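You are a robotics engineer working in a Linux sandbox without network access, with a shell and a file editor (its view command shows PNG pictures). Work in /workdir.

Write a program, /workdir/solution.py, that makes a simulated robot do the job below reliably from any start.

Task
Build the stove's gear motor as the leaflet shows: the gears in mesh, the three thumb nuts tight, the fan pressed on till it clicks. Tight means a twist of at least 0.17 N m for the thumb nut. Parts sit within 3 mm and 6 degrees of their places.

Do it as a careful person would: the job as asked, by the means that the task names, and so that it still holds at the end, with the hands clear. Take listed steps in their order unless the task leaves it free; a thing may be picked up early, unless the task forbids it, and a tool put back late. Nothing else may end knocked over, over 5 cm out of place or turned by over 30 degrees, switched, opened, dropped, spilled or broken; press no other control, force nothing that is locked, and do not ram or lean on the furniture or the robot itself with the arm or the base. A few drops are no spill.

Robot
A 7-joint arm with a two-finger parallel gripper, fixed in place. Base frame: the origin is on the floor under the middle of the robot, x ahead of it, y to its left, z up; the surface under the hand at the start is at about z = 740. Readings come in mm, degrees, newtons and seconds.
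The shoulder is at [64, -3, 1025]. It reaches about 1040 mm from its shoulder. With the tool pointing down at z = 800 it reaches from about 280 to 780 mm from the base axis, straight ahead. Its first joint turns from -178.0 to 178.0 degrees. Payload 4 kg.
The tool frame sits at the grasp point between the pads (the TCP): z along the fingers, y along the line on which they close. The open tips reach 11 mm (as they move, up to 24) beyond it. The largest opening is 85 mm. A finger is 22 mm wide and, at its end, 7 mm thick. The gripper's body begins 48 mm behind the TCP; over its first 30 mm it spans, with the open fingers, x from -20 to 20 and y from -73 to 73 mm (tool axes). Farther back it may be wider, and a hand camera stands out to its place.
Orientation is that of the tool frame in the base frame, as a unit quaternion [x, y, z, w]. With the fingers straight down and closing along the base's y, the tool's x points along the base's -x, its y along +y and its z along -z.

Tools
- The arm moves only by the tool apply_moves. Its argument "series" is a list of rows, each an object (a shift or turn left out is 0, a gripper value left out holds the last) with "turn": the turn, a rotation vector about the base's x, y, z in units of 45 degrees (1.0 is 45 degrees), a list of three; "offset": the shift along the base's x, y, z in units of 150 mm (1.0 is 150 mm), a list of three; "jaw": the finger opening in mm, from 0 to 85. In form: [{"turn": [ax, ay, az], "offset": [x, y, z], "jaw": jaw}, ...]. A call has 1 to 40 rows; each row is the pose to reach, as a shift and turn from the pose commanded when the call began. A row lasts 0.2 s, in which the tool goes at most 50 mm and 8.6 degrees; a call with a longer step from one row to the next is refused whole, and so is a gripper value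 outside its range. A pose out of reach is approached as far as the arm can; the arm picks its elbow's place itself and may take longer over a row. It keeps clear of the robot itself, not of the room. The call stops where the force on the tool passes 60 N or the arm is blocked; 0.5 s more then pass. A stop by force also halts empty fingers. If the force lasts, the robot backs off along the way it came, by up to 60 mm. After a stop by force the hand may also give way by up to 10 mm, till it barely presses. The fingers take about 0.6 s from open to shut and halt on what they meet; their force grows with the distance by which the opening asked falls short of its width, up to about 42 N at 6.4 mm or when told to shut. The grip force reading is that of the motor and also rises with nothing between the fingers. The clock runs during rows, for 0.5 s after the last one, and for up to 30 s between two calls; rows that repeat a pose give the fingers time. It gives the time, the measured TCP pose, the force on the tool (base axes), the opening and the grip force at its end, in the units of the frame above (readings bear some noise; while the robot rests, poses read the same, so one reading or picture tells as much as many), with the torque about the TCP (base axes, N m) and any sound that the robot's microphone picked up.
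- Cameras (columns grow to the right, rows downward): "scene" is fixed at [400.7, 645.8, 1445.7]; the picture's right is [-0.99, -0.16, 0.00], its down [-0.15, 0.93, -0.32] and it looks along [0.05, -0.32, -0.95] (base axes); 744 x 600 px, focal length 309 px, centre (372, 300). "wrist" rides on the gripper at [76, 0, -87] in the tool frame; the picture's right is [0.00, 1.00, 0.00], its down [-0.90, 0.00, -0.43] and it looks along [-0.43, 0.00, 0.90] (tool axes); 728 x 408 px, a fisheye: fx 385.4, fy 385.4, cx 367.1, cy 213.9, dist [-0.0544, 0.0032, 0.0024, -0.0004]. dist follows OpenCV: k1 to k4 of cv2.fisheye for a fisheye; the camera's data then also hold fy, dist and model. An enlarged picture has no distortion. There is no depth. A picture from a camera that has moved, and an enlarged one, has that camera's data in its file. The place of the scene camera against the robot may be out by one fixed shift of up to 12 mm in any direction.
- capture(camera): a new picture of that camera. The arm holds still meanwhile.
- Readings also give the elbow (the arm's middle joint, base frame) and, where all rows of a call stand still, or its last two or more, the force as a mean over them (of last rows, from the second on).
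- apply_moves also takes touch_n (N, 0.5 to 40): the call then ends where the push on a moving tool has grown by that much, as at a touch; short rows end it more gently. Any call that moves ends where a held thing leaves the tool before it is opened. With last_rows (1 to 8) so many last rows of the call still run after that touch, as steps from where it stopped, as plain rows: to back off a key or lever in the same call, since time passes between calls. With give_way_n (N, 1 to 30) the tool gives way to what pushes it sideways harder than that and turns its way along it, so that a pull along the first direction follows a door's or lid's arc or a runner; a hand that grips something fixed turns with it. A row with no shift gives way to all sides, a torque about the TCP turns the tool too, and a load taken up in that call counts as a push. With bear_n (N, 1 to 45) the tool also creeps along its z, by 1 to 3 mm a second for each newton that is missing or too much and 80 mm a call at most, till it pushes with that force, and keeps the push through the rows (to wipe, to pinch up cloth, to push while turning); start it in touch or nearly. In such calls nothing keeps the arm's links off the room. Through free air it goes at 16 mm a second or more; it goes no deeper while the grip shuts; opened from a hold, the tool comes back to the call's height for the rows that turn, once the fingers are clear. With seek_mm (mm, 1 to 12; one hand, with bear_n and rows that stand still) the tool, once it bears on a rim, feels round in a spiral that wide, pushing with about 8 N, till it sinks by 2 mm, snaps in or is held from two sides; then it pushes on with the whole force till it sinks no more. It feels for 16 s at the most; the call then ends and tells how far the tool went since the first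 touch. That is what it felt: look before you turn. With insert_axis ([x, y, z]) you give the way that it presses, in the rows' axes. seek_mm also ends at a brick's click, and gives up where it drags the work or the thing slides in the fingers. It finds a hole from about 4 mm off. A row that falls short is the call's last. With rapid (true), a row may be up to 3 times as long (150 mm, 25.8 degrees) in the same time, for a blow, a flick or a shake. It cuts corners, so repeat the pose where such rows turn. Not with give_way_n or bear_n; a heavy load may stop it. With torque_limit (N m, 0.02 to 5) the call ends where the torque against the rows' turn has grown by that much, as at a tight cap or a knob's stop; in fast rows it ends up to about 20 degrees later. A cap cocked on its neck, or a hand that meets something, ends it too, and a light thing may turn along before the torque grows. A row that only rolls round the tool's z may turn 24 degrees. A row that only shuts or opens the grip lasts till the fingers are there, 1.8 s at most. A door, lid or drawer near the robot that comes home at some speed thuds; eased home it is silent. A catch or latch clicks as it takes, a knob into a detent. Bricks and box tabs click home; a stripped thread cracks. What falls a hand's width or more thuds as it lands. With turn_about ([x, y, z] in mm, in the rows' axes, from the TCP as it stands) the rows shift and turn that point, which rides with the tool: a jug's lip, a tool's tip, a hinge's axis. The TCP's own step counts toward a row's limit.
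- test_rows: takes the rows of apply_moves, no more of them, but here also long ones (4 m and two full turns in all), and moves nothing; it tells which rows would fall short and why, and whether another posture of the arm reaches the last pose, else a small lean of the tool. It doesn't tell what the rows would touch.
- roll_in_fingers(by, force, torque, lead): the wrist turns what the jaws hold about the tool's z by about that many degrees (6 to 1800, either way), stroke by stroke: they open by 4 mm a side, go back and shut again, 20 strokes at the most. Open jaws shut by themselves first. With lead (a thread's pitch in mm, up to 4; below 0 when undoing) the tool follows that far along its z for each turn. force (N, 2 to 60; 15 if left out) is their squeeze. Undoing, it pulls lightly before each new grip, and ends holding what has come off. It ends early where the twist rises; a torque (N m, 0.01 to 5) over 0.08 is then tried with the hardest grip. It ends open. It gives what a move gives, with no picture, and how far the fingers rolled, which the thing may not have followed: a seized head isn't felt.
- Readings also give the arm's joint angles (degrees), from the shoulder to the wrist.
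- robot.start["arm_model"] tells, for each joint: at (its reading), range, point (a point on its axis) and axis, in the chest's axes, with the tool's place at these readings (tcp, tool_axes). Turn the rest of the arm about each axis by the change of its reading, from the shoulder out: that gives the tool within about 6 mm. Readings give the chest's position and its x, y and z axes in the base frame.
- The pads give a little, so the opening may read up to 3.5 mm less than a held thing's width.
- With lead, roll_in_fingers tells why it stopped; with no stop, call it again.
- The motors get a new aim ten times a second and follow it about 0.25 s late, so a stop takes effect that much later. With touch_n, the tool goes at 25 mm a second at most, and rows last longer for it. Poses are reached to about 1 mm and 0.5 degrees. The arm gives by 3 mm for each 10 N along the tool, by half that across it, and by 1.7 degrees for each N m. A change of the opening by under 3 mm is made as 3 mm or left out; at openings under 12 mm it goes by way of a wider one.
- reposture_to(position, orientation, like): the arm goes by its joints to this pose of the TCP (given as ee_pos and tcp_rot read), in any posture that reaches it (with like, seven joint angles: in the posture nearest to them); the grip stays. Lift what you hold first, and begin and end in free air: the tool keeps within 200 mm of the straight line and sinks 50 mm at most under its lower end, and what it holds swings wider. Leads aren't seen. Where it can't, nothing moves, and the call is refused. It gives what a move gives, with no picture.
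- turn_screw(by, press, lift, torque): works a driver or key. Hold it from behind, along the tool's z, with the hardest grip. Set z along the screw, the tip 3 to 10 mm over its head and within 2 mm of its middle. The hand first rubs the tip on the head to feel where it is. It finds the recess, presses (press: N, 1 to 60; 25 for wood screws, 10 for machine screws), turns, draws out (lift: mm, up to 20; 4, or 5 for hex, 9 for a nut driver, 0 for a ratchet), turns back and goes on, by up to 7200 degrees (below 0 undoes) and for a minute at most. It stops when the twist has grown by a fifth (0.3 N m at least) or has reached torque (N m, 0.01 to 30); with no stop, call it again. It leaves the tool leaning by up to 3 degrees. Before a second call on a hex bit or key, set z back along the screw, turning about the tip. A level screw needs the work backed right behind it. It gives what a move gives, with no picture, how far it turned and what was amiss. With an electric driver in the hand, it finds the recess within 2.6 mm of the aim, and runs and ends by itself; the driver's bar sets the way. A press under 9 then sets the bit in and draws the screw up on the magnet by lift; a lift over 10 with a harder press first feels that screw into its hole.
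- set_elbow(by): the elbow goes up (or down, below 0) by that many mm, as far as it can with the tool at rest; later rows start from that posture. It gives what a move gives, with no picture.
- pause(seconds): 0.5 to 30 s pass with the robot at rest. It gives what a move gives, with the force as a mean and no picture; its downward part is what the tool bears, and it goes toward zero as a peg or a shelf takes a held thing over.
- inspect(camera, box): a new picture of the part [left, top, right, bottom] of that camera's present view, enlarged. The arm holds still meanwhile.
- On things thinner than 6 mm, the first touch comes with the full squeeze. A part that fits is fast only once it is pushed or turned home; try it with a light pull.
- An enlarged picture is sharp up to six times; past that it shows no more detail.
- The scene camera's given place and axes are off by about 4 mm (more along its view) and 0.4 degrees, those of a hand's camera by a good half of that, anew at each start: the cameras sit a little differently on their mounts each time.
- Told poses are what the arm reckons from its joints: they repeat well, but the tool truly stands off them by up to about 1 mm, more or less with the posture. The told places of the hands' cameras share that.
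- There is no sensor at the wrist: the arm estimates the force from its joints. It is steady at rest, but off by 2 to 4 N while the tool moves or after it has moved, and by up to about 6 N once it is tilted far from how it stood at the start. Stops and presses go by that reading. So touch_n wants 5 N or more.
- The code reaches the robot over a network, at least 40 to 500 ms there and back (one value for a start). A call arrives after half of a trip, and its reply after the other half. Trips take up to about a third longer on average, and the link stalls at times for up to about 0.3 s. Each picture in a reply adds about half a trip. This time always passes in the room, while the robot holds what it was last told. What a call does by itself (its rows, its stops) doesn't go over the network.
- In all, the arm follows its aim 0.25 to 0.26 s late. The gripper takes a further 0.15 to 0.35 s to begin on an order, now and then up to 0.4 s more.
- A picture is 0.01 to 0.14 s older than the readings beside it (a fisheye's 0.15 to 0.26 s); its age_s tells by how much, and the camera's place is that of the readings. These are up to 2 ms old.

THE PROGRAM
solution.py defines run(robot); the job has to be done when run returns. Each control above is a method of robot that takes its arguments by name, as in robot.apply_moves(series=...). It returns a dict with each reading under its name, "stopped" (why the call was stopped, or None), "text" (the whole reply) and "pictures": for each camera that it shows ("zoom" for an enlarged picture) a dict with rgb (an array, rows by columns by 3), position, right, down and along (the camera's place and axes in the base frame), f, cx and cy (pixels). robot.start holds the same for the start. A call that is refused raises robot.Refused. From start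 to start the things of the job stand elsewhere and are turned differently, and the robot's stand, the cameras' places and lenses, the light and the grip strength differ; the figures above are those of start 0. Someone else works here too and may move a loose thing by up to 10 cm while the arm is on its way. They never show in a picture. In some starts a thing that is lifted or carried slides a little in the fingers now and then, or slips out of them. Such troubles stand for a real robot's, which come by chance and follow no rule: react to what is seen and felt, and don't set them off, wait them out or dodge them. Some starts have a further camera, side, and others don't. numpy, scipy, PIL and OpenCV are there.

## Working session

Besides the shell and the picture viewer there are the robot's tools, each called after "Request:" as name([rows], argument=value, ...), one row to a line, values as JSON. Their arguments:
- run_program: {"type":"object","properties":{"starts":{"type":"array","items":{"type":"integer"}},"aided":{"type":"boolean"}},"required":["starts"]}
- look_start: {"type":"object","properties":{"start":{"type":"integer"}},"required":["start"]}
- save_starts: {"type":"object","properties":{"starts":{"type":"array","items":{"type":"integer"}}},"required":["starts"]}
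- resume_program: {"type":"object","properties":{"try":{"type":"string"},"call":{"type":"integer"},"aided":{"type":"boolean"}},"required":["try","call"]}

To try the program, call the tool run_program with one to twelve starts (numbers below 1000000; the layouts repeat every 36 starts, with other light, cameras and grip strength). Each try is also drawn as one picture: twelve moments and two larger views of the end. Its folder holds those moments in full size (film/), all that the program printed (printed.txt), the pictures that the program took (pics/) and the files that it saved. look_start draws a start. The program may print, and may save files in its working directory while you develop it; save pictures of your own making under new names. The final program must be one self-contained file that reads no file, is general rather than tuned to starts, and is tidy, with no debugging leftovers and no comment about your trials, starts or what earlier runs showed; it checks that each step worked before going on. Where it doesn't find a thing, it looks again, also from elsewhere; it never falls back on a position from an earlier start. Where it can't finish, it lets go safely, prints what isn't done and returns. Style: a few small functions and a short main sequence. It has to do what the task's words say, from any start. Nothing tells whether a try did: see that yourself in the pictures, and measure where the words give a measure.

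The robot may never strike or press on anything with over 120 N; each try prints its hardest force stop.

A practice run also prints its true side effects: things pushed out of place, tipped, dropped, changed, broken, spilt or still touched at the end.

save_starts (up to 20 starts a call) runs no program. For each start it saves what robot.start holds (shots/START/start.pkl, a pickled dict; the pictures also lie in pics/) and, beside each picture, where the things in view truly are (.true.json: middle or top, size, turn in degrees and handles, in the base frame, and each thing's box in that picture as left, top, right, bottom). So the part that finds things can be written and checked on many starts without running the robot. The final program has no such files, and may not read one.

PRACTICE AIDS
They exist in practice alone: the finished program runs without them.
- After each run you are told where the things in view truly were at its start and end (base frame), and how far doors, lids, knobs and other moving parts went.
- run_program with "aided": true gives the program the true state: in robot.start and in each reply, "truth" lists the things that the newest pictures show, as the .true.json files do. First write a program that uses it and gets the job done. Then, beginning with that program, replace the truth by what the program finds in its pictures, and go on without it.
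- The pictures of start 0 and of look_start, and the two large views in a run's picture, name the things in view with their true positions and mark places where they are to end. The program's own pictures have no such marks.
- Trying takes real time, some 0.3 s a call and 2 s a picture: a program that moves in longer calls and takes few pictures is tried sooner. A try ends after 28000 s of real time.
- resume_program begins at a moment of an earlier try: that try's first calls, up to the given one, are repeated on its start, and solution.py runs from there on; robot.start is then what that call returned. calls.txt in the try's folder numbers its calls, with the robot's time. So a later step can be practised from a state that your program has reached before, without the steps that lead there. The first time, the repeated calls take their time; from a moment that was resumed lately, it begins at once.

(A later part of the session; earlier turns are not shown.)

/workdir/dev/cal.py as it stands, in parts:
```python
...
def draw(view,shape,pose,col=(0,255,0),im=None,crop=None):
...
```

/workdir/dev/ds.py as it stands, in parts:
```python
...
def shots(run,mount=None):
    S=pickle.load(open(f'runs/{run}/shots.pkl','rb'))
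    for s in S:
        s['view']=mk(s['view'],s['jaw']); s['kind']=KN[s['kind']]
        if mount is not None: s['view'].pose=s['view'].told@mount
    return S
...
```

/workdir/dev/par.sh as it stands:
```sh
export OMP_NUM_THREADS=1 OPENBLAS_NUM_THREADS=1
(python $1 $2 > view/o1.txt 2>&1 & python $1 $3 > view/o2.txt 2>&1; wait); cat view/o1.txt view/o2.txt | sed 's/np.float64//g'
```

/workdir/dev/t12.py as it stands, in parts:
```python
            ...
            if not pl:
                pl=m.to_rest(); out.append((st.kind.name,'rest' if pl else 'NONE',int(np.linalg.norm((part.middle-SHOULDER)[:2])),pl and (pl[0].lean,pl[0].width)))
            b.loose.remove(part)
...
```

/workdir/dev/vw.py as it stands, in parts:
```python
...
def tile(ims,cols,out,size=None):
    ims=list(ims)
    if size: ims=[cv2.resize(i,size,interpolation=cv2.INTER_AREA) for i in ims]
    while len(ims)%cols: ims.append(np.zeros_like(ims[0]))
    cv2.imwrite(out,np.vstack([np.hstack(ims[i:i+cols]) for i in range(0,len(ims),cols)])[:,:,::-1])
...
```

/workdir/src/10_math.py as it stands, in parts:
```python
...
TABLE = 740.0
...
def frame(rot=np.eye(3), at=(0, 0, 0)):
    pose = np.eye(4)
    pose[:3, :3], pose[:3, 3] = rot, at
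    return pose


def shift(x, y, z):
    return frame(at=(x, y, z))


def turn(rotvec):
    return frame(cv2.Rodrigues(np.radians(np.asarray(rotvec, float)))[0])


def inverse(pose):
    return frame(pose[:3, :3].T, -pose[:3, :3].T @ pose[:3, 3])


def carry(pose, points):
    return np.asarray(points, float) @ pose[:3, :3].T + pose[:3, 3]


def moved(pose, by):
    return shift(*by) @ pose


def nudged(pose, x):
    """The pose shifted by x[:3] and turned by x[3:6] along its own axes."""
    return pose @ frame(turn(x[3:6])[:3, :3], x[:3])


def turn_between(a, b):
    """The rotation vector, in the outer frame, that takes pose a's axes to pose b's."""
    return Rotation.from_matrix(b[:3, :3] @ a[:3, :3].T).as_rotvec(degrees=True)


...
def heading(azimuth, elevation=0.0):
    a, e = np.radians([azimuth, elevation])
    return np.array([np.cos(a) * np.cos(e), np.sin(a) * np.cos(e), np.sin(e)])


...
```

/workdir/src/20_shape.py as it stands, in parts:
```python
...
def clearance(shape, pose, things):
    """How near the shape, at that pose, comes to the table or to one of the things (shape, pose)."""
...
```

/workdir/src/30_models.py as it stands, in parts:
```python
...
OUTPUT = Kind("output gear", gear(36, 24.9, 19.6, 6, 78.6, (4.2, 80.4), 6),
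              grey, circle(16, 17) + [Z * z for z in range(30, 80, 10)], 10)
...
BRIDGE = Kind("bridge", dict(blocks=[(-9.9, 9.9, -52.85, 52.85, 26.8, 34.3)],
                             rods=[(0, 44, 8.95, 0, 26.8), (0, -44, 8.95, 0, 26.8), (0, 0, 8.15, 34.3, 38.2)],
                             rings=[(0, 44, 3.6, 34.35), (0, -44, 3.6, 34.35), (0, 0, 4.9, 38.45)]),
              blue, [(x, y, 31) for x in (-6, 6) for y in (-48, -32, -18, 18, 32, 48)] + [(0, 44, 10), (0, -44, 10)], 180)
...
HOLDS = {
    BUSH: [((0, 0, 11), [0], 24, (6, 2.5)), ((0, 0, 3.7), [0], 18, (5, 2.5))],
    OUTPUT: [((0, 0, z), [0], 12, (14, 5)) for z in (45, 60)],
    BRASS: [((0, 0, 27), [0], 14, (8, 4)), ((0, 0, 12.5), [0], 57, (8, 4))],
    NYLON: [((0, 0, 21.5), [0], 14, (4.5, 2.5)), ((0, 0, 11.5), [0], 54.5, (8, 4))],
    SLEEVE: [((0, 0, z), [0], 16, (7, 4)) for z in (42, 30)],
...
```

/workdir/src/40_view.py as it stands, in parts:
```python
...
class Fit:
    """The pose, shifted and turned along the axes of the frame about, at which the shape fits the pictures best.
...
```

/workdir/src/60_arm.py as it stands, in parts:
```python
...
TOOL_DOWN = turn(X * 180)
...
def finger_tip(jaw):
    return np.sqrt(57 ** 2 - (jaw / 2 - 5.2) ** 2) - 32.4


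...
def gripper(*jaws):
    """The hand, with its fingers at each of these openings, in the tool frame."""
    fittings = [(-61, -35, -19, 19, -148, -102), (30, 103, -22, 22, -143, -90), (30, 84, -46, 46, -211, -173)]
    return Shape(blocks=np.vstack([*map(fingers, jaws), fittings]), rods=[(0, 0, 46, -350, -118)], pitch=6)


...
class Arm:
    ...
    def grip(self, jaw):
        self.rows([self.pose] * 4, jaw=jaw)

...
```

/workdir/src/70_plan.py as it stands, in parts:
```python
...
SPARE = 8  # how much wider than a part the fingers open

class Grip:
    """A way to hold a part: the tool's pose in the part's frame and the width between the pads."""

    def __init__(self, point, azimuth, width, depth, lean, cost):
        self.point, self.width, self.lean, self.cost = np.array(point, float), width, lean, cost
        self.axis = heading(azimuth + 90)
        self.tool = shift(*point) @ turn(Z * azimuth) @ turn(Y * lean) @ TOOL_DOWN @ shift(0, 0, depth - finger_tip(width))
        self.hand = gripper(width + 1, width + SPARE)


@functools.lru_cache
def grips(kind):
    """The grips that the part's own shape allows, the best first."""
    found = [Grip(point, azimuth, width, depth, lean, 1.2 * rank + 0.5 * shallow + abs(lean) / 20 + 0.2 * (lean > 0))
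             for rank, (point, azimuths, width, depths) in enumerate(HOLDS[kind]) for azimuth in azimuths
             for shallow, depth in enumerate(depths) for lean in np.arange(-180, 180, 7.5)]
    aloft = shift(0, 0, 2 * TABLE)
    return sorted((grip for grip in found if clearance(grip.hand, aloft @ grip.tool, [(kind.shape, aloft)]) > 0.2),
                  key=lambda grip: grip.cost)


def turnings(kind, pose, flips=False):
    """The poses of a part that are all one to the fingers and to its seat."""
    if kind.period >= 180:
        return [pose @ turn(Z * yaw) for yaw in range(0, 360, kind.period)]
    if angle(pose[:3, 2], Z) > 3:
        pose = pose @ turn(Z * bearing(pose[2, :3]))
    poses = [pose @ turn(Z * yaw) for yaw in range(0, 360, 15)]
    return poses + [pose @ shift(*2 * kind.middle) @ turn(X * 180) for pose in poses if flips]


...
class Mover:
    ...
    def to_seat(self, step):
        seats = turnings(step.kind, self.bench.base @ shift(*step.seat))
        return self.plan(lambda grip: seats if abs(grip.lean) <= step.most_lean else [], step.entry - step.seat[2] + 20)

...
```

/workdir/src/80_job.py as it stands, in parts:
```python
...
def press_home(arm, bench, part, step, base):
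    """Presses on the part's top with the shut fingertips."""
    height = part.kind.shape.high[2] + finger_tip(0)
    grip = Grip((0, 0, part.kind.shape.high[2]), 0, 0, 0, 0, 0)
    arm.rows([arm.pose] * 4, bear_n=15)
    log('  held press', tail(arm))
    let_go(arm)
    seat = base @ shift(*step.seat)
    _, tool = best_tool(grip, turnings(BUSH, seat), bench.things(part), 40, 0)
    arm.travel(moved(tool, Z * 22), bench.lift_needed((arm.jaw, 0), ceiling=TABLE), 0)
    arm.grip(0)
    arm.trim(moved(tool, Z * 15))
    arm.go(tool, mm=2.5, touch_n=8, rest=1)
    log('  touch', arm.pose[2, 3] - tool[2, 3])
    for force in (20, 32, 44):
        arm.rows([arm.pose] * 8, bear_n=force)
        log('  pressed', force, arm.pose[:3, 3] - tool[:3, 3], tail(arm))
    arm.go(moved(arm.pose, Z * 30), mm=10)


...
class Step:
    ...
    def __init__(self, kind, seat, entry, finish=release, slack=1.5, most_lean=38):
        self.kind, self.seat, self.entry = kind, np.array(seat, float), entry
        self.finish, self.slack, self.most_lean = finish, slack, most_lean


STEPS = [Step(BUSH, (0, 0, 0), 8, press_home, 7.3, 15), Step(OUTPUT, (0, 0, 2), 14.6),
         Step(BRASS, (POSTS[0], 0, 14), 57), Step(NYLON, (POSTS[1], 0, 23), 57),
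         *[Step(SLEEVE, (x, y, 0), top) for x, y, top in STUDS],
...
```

View /workdir/view/a.png

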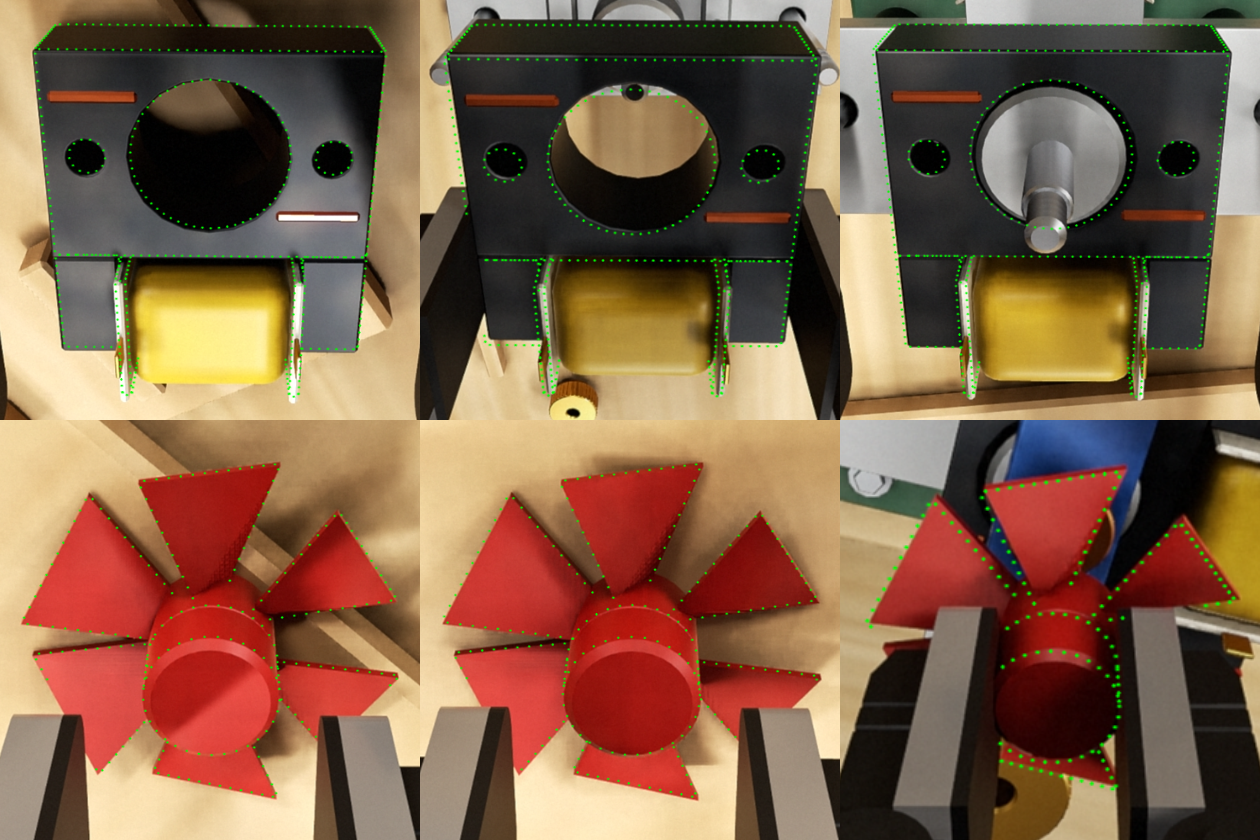

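```bash
cd /workdir; python - <<'E'
p='src/70_plan.py'; s=open(p).read()
old=s[s.index('class Grip:'):s.index('def turnings')]
new='''class Grip:
    """A way to hold a part: the tool's pose in the part's frame and the width between the pads.

    The hand leans about the line on which the pads close, and is canted and set aside across it.
    """

    def __init__(self, point, azimuth, width, depth, lean=0, cant=0, aside=0, cost=0):
        self.point, self.width, self.lean, self.cant, self.aside = np.array(point, float), width + abs(cant) / 10, lean, cant, aside
        self.axis = heading(azimuth + 90)
        self.cost = cost + abs(lean) / 20 + 0.2 * (lean > 0) + abs(cant) / 5 + abs(aside) / 3
        self.tool = (shift(*point) @ turn(Z * azimuth) @ turn(X * cant) @ turn(Y * lean) @ TOOL_DOWN
                     @ shift(aside, 0, depth - finger_tip(width)))
        self.hand = gripper(self.width + 1, self.width + SPARE)


@functools.lru_cache
def grips(kind):
    """The grips that the part's own shape allows, the best first."""
    ways = [(0, 0), (0, -6), (0, 6)] + [(cant, 0) for cant in (-10, 10, -20, 20) if kind is BRIDGE]
    found = [Grip(point, azimuth, width, depth, lean, cant, aside, 1.2 * rank + 0.5 * shallow)
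             for rank, (point, azimuths, width, depths) in enumerate(HOLDS[kind]) for azimuth in azimuths
             for shallow, depth in enumerate(depths) for lean in np.arange(-180, 180, 7.5) for cant, aside in ways]
    aloft = shift(0, 0, 2 * TABLE)
    return sorted((grip for grip in found if clearance(grip.hand, aloft @ grip.tool, [(kind.shape, aloft)]) > 0.2),
                  key=lambda grip: grip.cost)


'''
s=s.replace(old,new)
s=s.replace("seats if abs(grip.lean) <= step.most_lean else []","seats if step.allows(grip) else []")
open(p,'w').write(s)
p='src/80_job.py'; s=open(p).read()
s=s.replace('''        self.finish, self.slack, self.most_lean = finish, slack, most_lean
''','''        self.finish, self.slack, self.most_lean = finish, slack, most_lean

    def allows(self, grip):
        return abs(grip.lean) <= self.most_lean and not grip.cant and not (grip.aside and self.finish is tighten)
''')
s=s.replace("Grip((0, 0, part.kind.shape.high[2]), 0, 0, 0, 0, 0)","Grip((0, 0, part.kind.shape.high[2]), 0, 0, 0)")
open(p,'w').write(s)
p='dev/t12.py'; s=open(p).read()
s=s.replace("pl and (pl[0].lean,pl[0].width)","pl and (pl[0].lean,pl[0].cant,pl[0].aside,pl[0].width)")
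open(p,'w').write(s)
E
time sh dev/par.sh dev/t12.py "2 12 15 19 20" "25 26 30 23 11"
```

```text
2 33s [('bridge', 'rest', 591, ((-67.5), 10, 0, 21.0))]
12 10s [('nut', 'rest', 844, ((-22.5), 0, 0, 25.0)), ('nut', 'rest', 671, ((7.5), 0, 0, 25.0)), ('fan', 'rest', 836, ((-22.5), 0, 0, 16.0))]
15 4s [('bridge', 'rest', 818, ((30.0), -10, 0, 21.0))]
19 7s [('nut', 'rest', 456, ((0.0), 0, -6, 25.0))]
20 10s [('bridge', 'rest', 596, ((0.0), 20, 0, 22.0))]
25 32s [('bush', 'NONE', 576, None)]
26 8s [('coil', 'NONE', 610, None), ('bridge', 'rest', 736, ((0.0), 10, 0, 21.0)), ('nut', 'rest', 824, ((-22.5), 0, 0, 25.0))]
30 7s [('bridge', 'rest', 632, ((22.5), 0, 0, 20.0)), ('nut', 'rest', 787, ((-15.0), 0, 0, 25.0))]
23 4s [('bridge', 'rest', 878, ((52.5), 0, 0, 20.0)), ('nut', 'rest', 545, ((0.0), 0, 0, 25.0))]
11 3s [('nut', 'rest', 722, ((-7.5), 0, 0, 25.0))]
real	1m8.580s
user	2m4.988s
sys	0m0.290s
```

```bash
cd /workdir; cat > dev/t16.py <<'E'
exec(open('dev/ds.py').read())
for r in sys.argv[1:]:
  S=shots(r)
  for s in S:
    k=s['kind']; v=s['view']
    if s['tag']=='pick': 
        f=Fit([v],k.shape,s['pose'],frame(v.tool[:3,:3],carry(s['pose'],k.middle)),(3,3,3,.01,.01,1)); pz=v.tool[:3,:3].T@(carry(f.pose,k.middle)-carry(s['pose'],k.middle))
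    if s['tag']!='sight': continue
    about=v.tool@shift(0,0,finger_tip(s['jaw'])-6); out=[]
    for sp in ((1.5,1.5,.2,.3,.7,2),(3,1.5,3,.3,.7,2),(3,1.5,3,.3,3,2)):
        f=Fit([v],k.shape,s['pose'],about,sp); new=inverse(v.tool)@f.pose
        out+=[carry(new,k.middle)-carry(s['held'],k.middle),round(turn_between(s['held'],new)[1],1),round(f.share,2)]
    print(k.name[:6].ljust(6),'pick',pz,*out)
E
python dev/t16.py 016_start18 | sed 's/np.float64//g'
```

```text
bush   pick [ 0.19 -0.15  0.  ] [-0.1  -1.02 -0.  ] -0.1 0.7 [-0.07 -1.01 -0.06] -0.1 0.7 [-0.58 -0.99  0.53] -1.2 0.7
output pick [-0.41 -0.25  0.36] [ 0.75 -0.2   0.01] 0.1 0.46 [ 0.54 -0.12  0.17] 0.1 0.45 [ 0.43 -0.16  0.49] 0.6 0.46
brass  pick [-0.75 -0.11  0.51] [0.27 0.35 0.02] 0.1 0.69 [0.03 0.28 0.41] -0.0 0.71 [-0.08  0.24  0.57] -0.2 0.72
nylon  pick [-0.67 -0.15  0.42] [-0.91  0.58 -0.02] 0.0 0.58 [-0.76  0.58 -0.29] 0.1 0.58 [-0.66  0.56 -0.42] 0.4 0.58
sleeve pick [ 0.53 -0.31 -0.67] [-0.19  0.03 -0.01] 0.0 0.59 [-0.11  0.03 -0.12] 0.0 0.59 [-0.11  0.03 -0.12] 0.0 0.59
sleeve pick [ 0.26  0.16 -0.44] [ 0.09  0.18 -0.  ] -0.0 0.69 [ 0.11  0.18 -0.03] -0.0 0.69 [ 0.11  0.18 -0.03] -0.0 0.69
sleeve pick [ 0.37 -0.23 -0.72] [-0.35 -0.35 -0.01] 0.0 0.67 [-0.22 -0.34 -0.25] -0.0 0.68 [-0.17 -0.34 -0.32] -0.1 0.67
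top pl pick [-0.2  -0.08 -0.2 ] [0.07 1.44 0.12] 0.2 0.72 [ 0.1  1.4 -0. ] 0.4 0.69 [0.11 1.39 0.02] 0.4 0.68
rotor  pick [ 0.31 -0.   -0.42] [-0.73  0.1  -0.  ] 0.2 0.82 [-0.77  0.1   0.05] 0.2 0.82 [-0.79  0.1   0.1 ] 0.2 0.82
coil   pick [-0.04 -0.27 -0.74] [ 0.91  0.57 -0.04] 0.3 0.85 [ 0.93  0.57 -0.06] 0.3 0.85 [ 0.95  0.57 -0.07] 0.4 0.86
bridge pick [-0.   -0.15 -0.58] [ 1.26  0.44 -0.05] 0.1 0.84 [ 1.46  0.47 -0.46] 0.3 0.83 [ 1.5   0.48 -0.53] 0.4 0.83
nut    pick [ 0.16  0.12 -0.48] [0.77 0.07 0.01] 0.0 0.74 [0.69 0.08 0.14] 0.0 0.74 [0.72 0.07 0.1 ] 0.1 0.74
nut    pick [-0.16  0.05 -0.07] [0.03 0.04 0.  ] 0.0 0.65 [0.02 0.06 0.03] 0.0 0.65 [0.04 0.06 0.01] 0.1 0.64
nut    pick [-0.3   0.18 -0.5 ] [ 0.12 -0.09  0.01] 0.0 0.7 [ 0.03 -0.08  0.13] -0.0 0.69 [ 0.01 -0.09  0.15] -0.0 0.7
fan    pick [-0.12  0.15 -0.26] [0.34 0.52 0.01] 0.0 0.71 [0.22 0.5  0.24] -0.0 0.71 [0.22 0.5  0.28] -0.1 0.71
```

```bash
cd /workdir; for r in runs/012_* runs/013_*; do echo $r; grep -A7 "step 1 " $r/log.txt | grep -v "^==\|^pick" | cut -c1-150 | head -6; done; cat > dev/t15.py <<'E'
exec(open('dev/ds.py').read())
S=shots('016_start18'); ims=[]
for s in S:
    if s['kind'] in (OUTPUT,): ims.append(draw(s['view'],s['kind'].shape,s['pose'])[::1,::1])
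tile(ims[:3],3,'view/a.png',(560,560))
E
python dev/t15.py
```

```text
runs/012_start24
runs/012_start5
runs/012_start8
runs/013_start12
 sight share 0.65 slid (-0.16 0.03 -0.06) (-0.01 0.11 0.46) host (-0.17 -0.46 0.01 0.00)
  above off (-0.22 -0.43 15.5) F (2.1 0.15 2.1) jaw 11.90 mean force: [1.89, 0.89, -2.08] | joints allow a turn about the tool's z of: [200.0, -210.0]
  seek off (2.7 1.2 0.72) F (-1.5 -8.1 -3.9) jaw 11.50 mean force: [-1.27, 2.76, 5.34] | joints allow a turn about the tool's z of: [210.0, -210.0] | 
 seated share 0.32 off (-0.01 -0.01 0.96) tilt 0.11
runs/013_start3
 sight share 0.46 slid (-0.12 -0.01 0.01) (0.00 -0.08 -0.47) host (-0.18 0.54 0.00 0.00)
  above off (3.9 0.38 15.2) F (-0.35 0.56 1.8) jaw 11.80 mean force: [0.49, -0.35, -1.74] | joints allow a turn about the tool's z of: [240.0, -220.0]
  seek off (-1.8 0.64 1.4) F (1.5 1.3 2.5) jaw 11.50 mean force: [1.92, -1.52, 5.59] | joints allow a turn about the tool's z of: [240.0, -230.0] | th
 seated share 0.79 off (0.02 0.05 -0.91) tilt 0.19
runs/013_start8
^^^^^^^^^^^^^^^^^^^^^^^^^^^^^^^^^^^^^^^^^^^^^^^^^^^^^^^^^^
  File "solution.py", line 784, in travel
    raise Trouble(f"the arm did not get there ({stopped})")
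<run_path>.Trouble: the arm did not get there (row 7: the held thing left the tool
```

View /workdir/view/a.png

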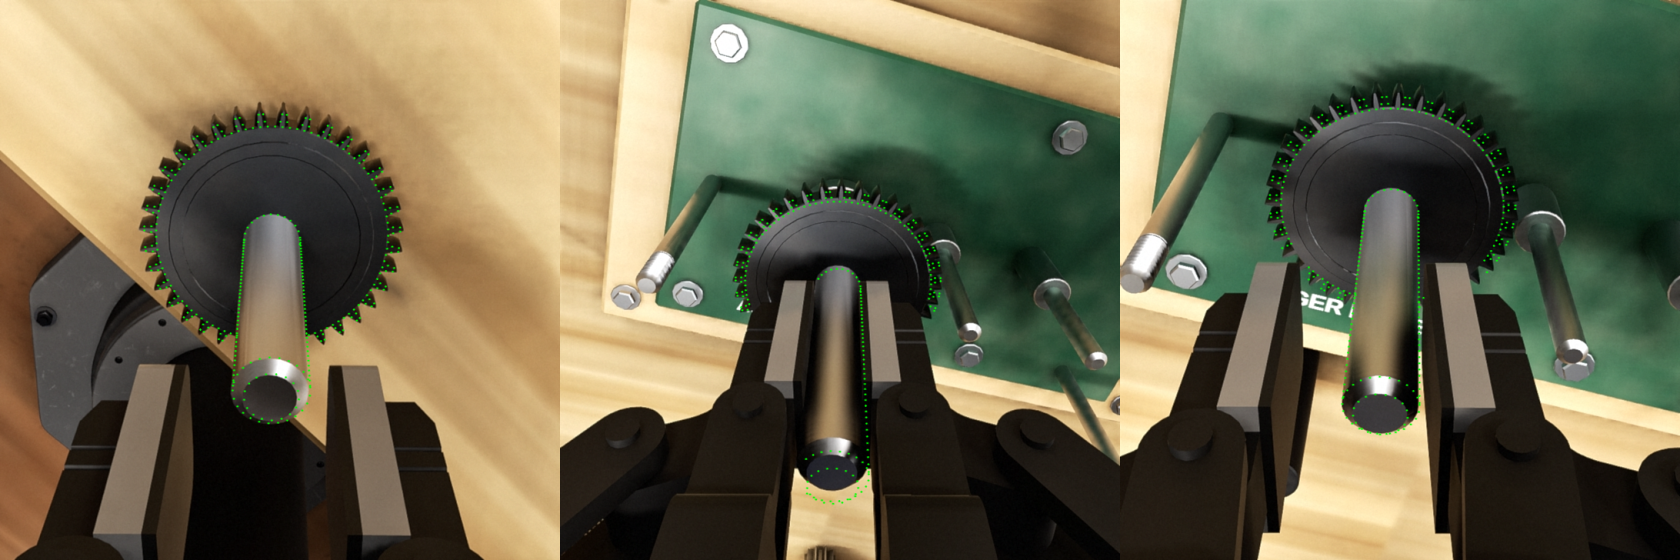

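```bash
cd /workdir; cat > dev/t16.py <<'E'
exec(open('dev/ds.py').read())
for r in sys.argv[1:]:
  S=shots(r)
  for s in S:
    k=s['kind']; v=s['view']
    if s['tag']!='sight': continue
    about=v.tool@shift(0,0,finger_tip(s['jaw'])-6); out=[]
    f0=Fit([v],k.shape,s['pose'],about,(1.5,1.5,.2,.3,.7,2))
    f1=max((Fit([v],k.shape,moved(nudged(about,(0,0,0,0,a,0))@inverse(about)@s['pose'],-Z*d),about,(2,1.5,2,.7,2,2)) for d in (0,2,4) for a in (0,-3,3)),key=lambda f:f.share)
    for f in (f0,f1):
        new=inverse(v.tool)@f.pose
        out+=[new[:3,3]-s['held'][:3,3],turn_between(s['held'],new).round(1),round(f.share,2)]
    print(k.name[:6].ljust(6),*out)
E
python dev/t16.py 016_start18 013_start12 013_start3 | sed 's/np.float64//g'
```

```text
bush   [-0.11 -1.02 -0.  ] [ 0.  -0.1  0. ] 0.7 [-0.99 -0.98  0.94] [ 0.  -1.2  0. ] 0.7
output [ 0.82 -0.18  0.01] [-0.   0.1 -0.2] 0.46 [-0.53 -0.34  2.58] [ 0.1 -0.4 -1.2] 0.61
brass  [0.3  0.35 0.02] [-0.   0.1  0.1] 0.69 [-0.59  0.16  1.09] [-0.  -0.3  0.2] 0.73
nylon  [-0.91  0.58 -0.02] [0. 0. 0.] 0.58 [-0.61  0.53 -0.38] [ 0.2  0.3 -0. ] 0.58
sleeve [-0.18  0.03 -0.01] [ 0.  0. -0.] 0.59 [-0.6   0.02  0.93] [-0.3  0.4 -0. ] 0.66
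sleeve [ 0.09  0.16 -0.  ] [ 0. -0.  0.] 0.69 [ 0.12  0.12 -0.  ] [0.3 0.  0. ] 0.7
sleeve [-0.34 -0.38 -0.01] [ 0.1  0.  -0. ] 0.67 [-0.28 -0.42 -0.16] [ 0.4 -0.   0. ] 0.7
top pl [0.11 1.47 0.24] [-0.1  0.2 -0. ] 0.72 [0.12 1.49 0.41] [-0.2  0.3 -0. ] 0.72
rotor  [-0.63  0.07 -0.  ] [ 0.   0.2 -0. ] 0.82 [-0.61  0.04  0.06] [ 0.1  0.2 -0. ] 0.82
coil   [ 0.96  0.62 -0.12] [-0.1  0.3  0.2] 0.85 [ 1.03  0.66 -0.18] [-0.3  0.4  0.1] 0.86
bridge [ 1.29  0.43 -0.05] [0.  0.1 0. ] 0.84 [ 1.36  0.4  -0.21] [0.1 0.1 0. ] 0.84
nut    [0.77 0.07 0.01] [-0.  0.  0.] 0.74 [0.67 0.08 0.16] [-0.  0.  0.] 0.74
nut    [0.03 0.04 0.  ] [0. 0. 0.] 0.65 [-1.4  -0.07  1.34] [-0.  -2.6 -0. ] 0.67
nut    [ 0.12 -0.09  0.01] [-0.  0.  0.] 0.7 [-0.35 -0.09  0.6 ] [ 0.  -0.3 -0. ] 0.72
fan    [0.35 0.52 0.01] [-0.   0.   0.1] 0.71 [0.03 0.48 0.54] [ 0.  -0.1  0.1] 0.71
bush   [-0.17 -0.04  0.01] [ 0.  0. -0.] 0.67 [-1.53  0.03  1.56] [ 0.  -0.9  0. ] 0.72
output [0.01 0.63 0.01] [-0.  -0.2 -0.3] 0.69 [-0.09  0.68  0.21] [-0.1 -0.2 -0.3] 0.69
brass  [-0.72 -0.18 -0.01] [ 0.  -0.   0.5] 0.52 [-3.    0.07  0.55] [-0.  -3.8  0.1] 0.66
nylon  [-0.96  0.27 -0.01] [ 0.  -0.1 -0.6] 0.59 [-1.72  0.41 -0.06] [-0.  -2.2 -0.6] 0.61
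sleeve [-0.37 -0.15  0.01] [ 0.  -0.3 -0. ] 0.7 [-0.78 -0.18  0.79] [ 0.2 -0.3  0. ] 0.73
sleeve [-0.18  0.16  0.01] [-0.  -0.2 -0. ] 0.6 [-0.91  0.14  1.45] [ 0.2 -0.   0. ] 0.61
sleeve [0.   0.35 0.  ] [ 0.  0. -0.] 0.56 [-0.28  0.34  0.65] [ 0.1 -0.4 -0. ] 0.63
top pl [-1.12 -0.07  0.27] [-0.1  0.2  0. ] 0.75 [-1.47 -0.09  1.18] [-0.1  0.7  0. ] 0.75
rotor  [0.28 0.45 0.05] [ 0.  -0.2 -0. ] 0.78 [-0.04  0.44  0.81] [0. 0. 0.] 0.8
coil   [ 0.66 -0.02  0.26] [-0.   0.4  0.1] 0.86 [0.34 0.01 0.6 ] [-0.  -0.3  0. ] 0.89
bush   [-0.85 -1.59  0.  ] [ 0.   0.1 -0. ] 0.67 [-1.35 -1.62  0.68] [ 0.  0. -0.] 0.71
output [-0.63 -0.8  -0.05] [-0.1 -0.3 -0.1] 0.67 [-1.1  -0.81  1.01] [-0.1 -0.2 -0.4] 0.71
brass  [-0.76 -0.84 -0.01] [0.  0.1 0.6] 0.58 [-0.84 -0.88  0.16] [0.1 0.2 0.6] 0.59
nylon  [-0.01 -0.88  0.  ] [0.  0.1 0.7] 0.51 [ 0.09 -0.94  0.06] [0.  0.7 0.9] 0.51
sleeve [-0.72 -0.65  0.01] [-0.  -0.3  0. ] 0.63 [-1.33 -0.61  1.2 ] [-0.4 -0.1  0. ] 0.7
sleeve [-0.29 -1.01 -0.  ] [ 0.1 -0.1 -0. ] 0.63 [-0.41 -1.11 -0.05] [ 0.2 -0.4 -0. ] 0.65
sleeve [-0.98 -0.66 -0.  ] [-0.  -0.2  0. ] 0.58 [-0.85 -0.6  -0.53] [ 0.4 -0.7  0. ] 0.62
top pl [ 0.02 -0.96 -0.26] [ 0.  -0.3 -0.1] 0.78 [-0.15 -0.89  0.07] [ 0.  -0.3 -0.1] 0.78
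rotor  [ 0.21 -0.97  0.01] [-0.  -0.1 -0. ] 0.72 [-0.68 -0.77  1.53] [-0.2 -0.1 -0.1] 0.84
```

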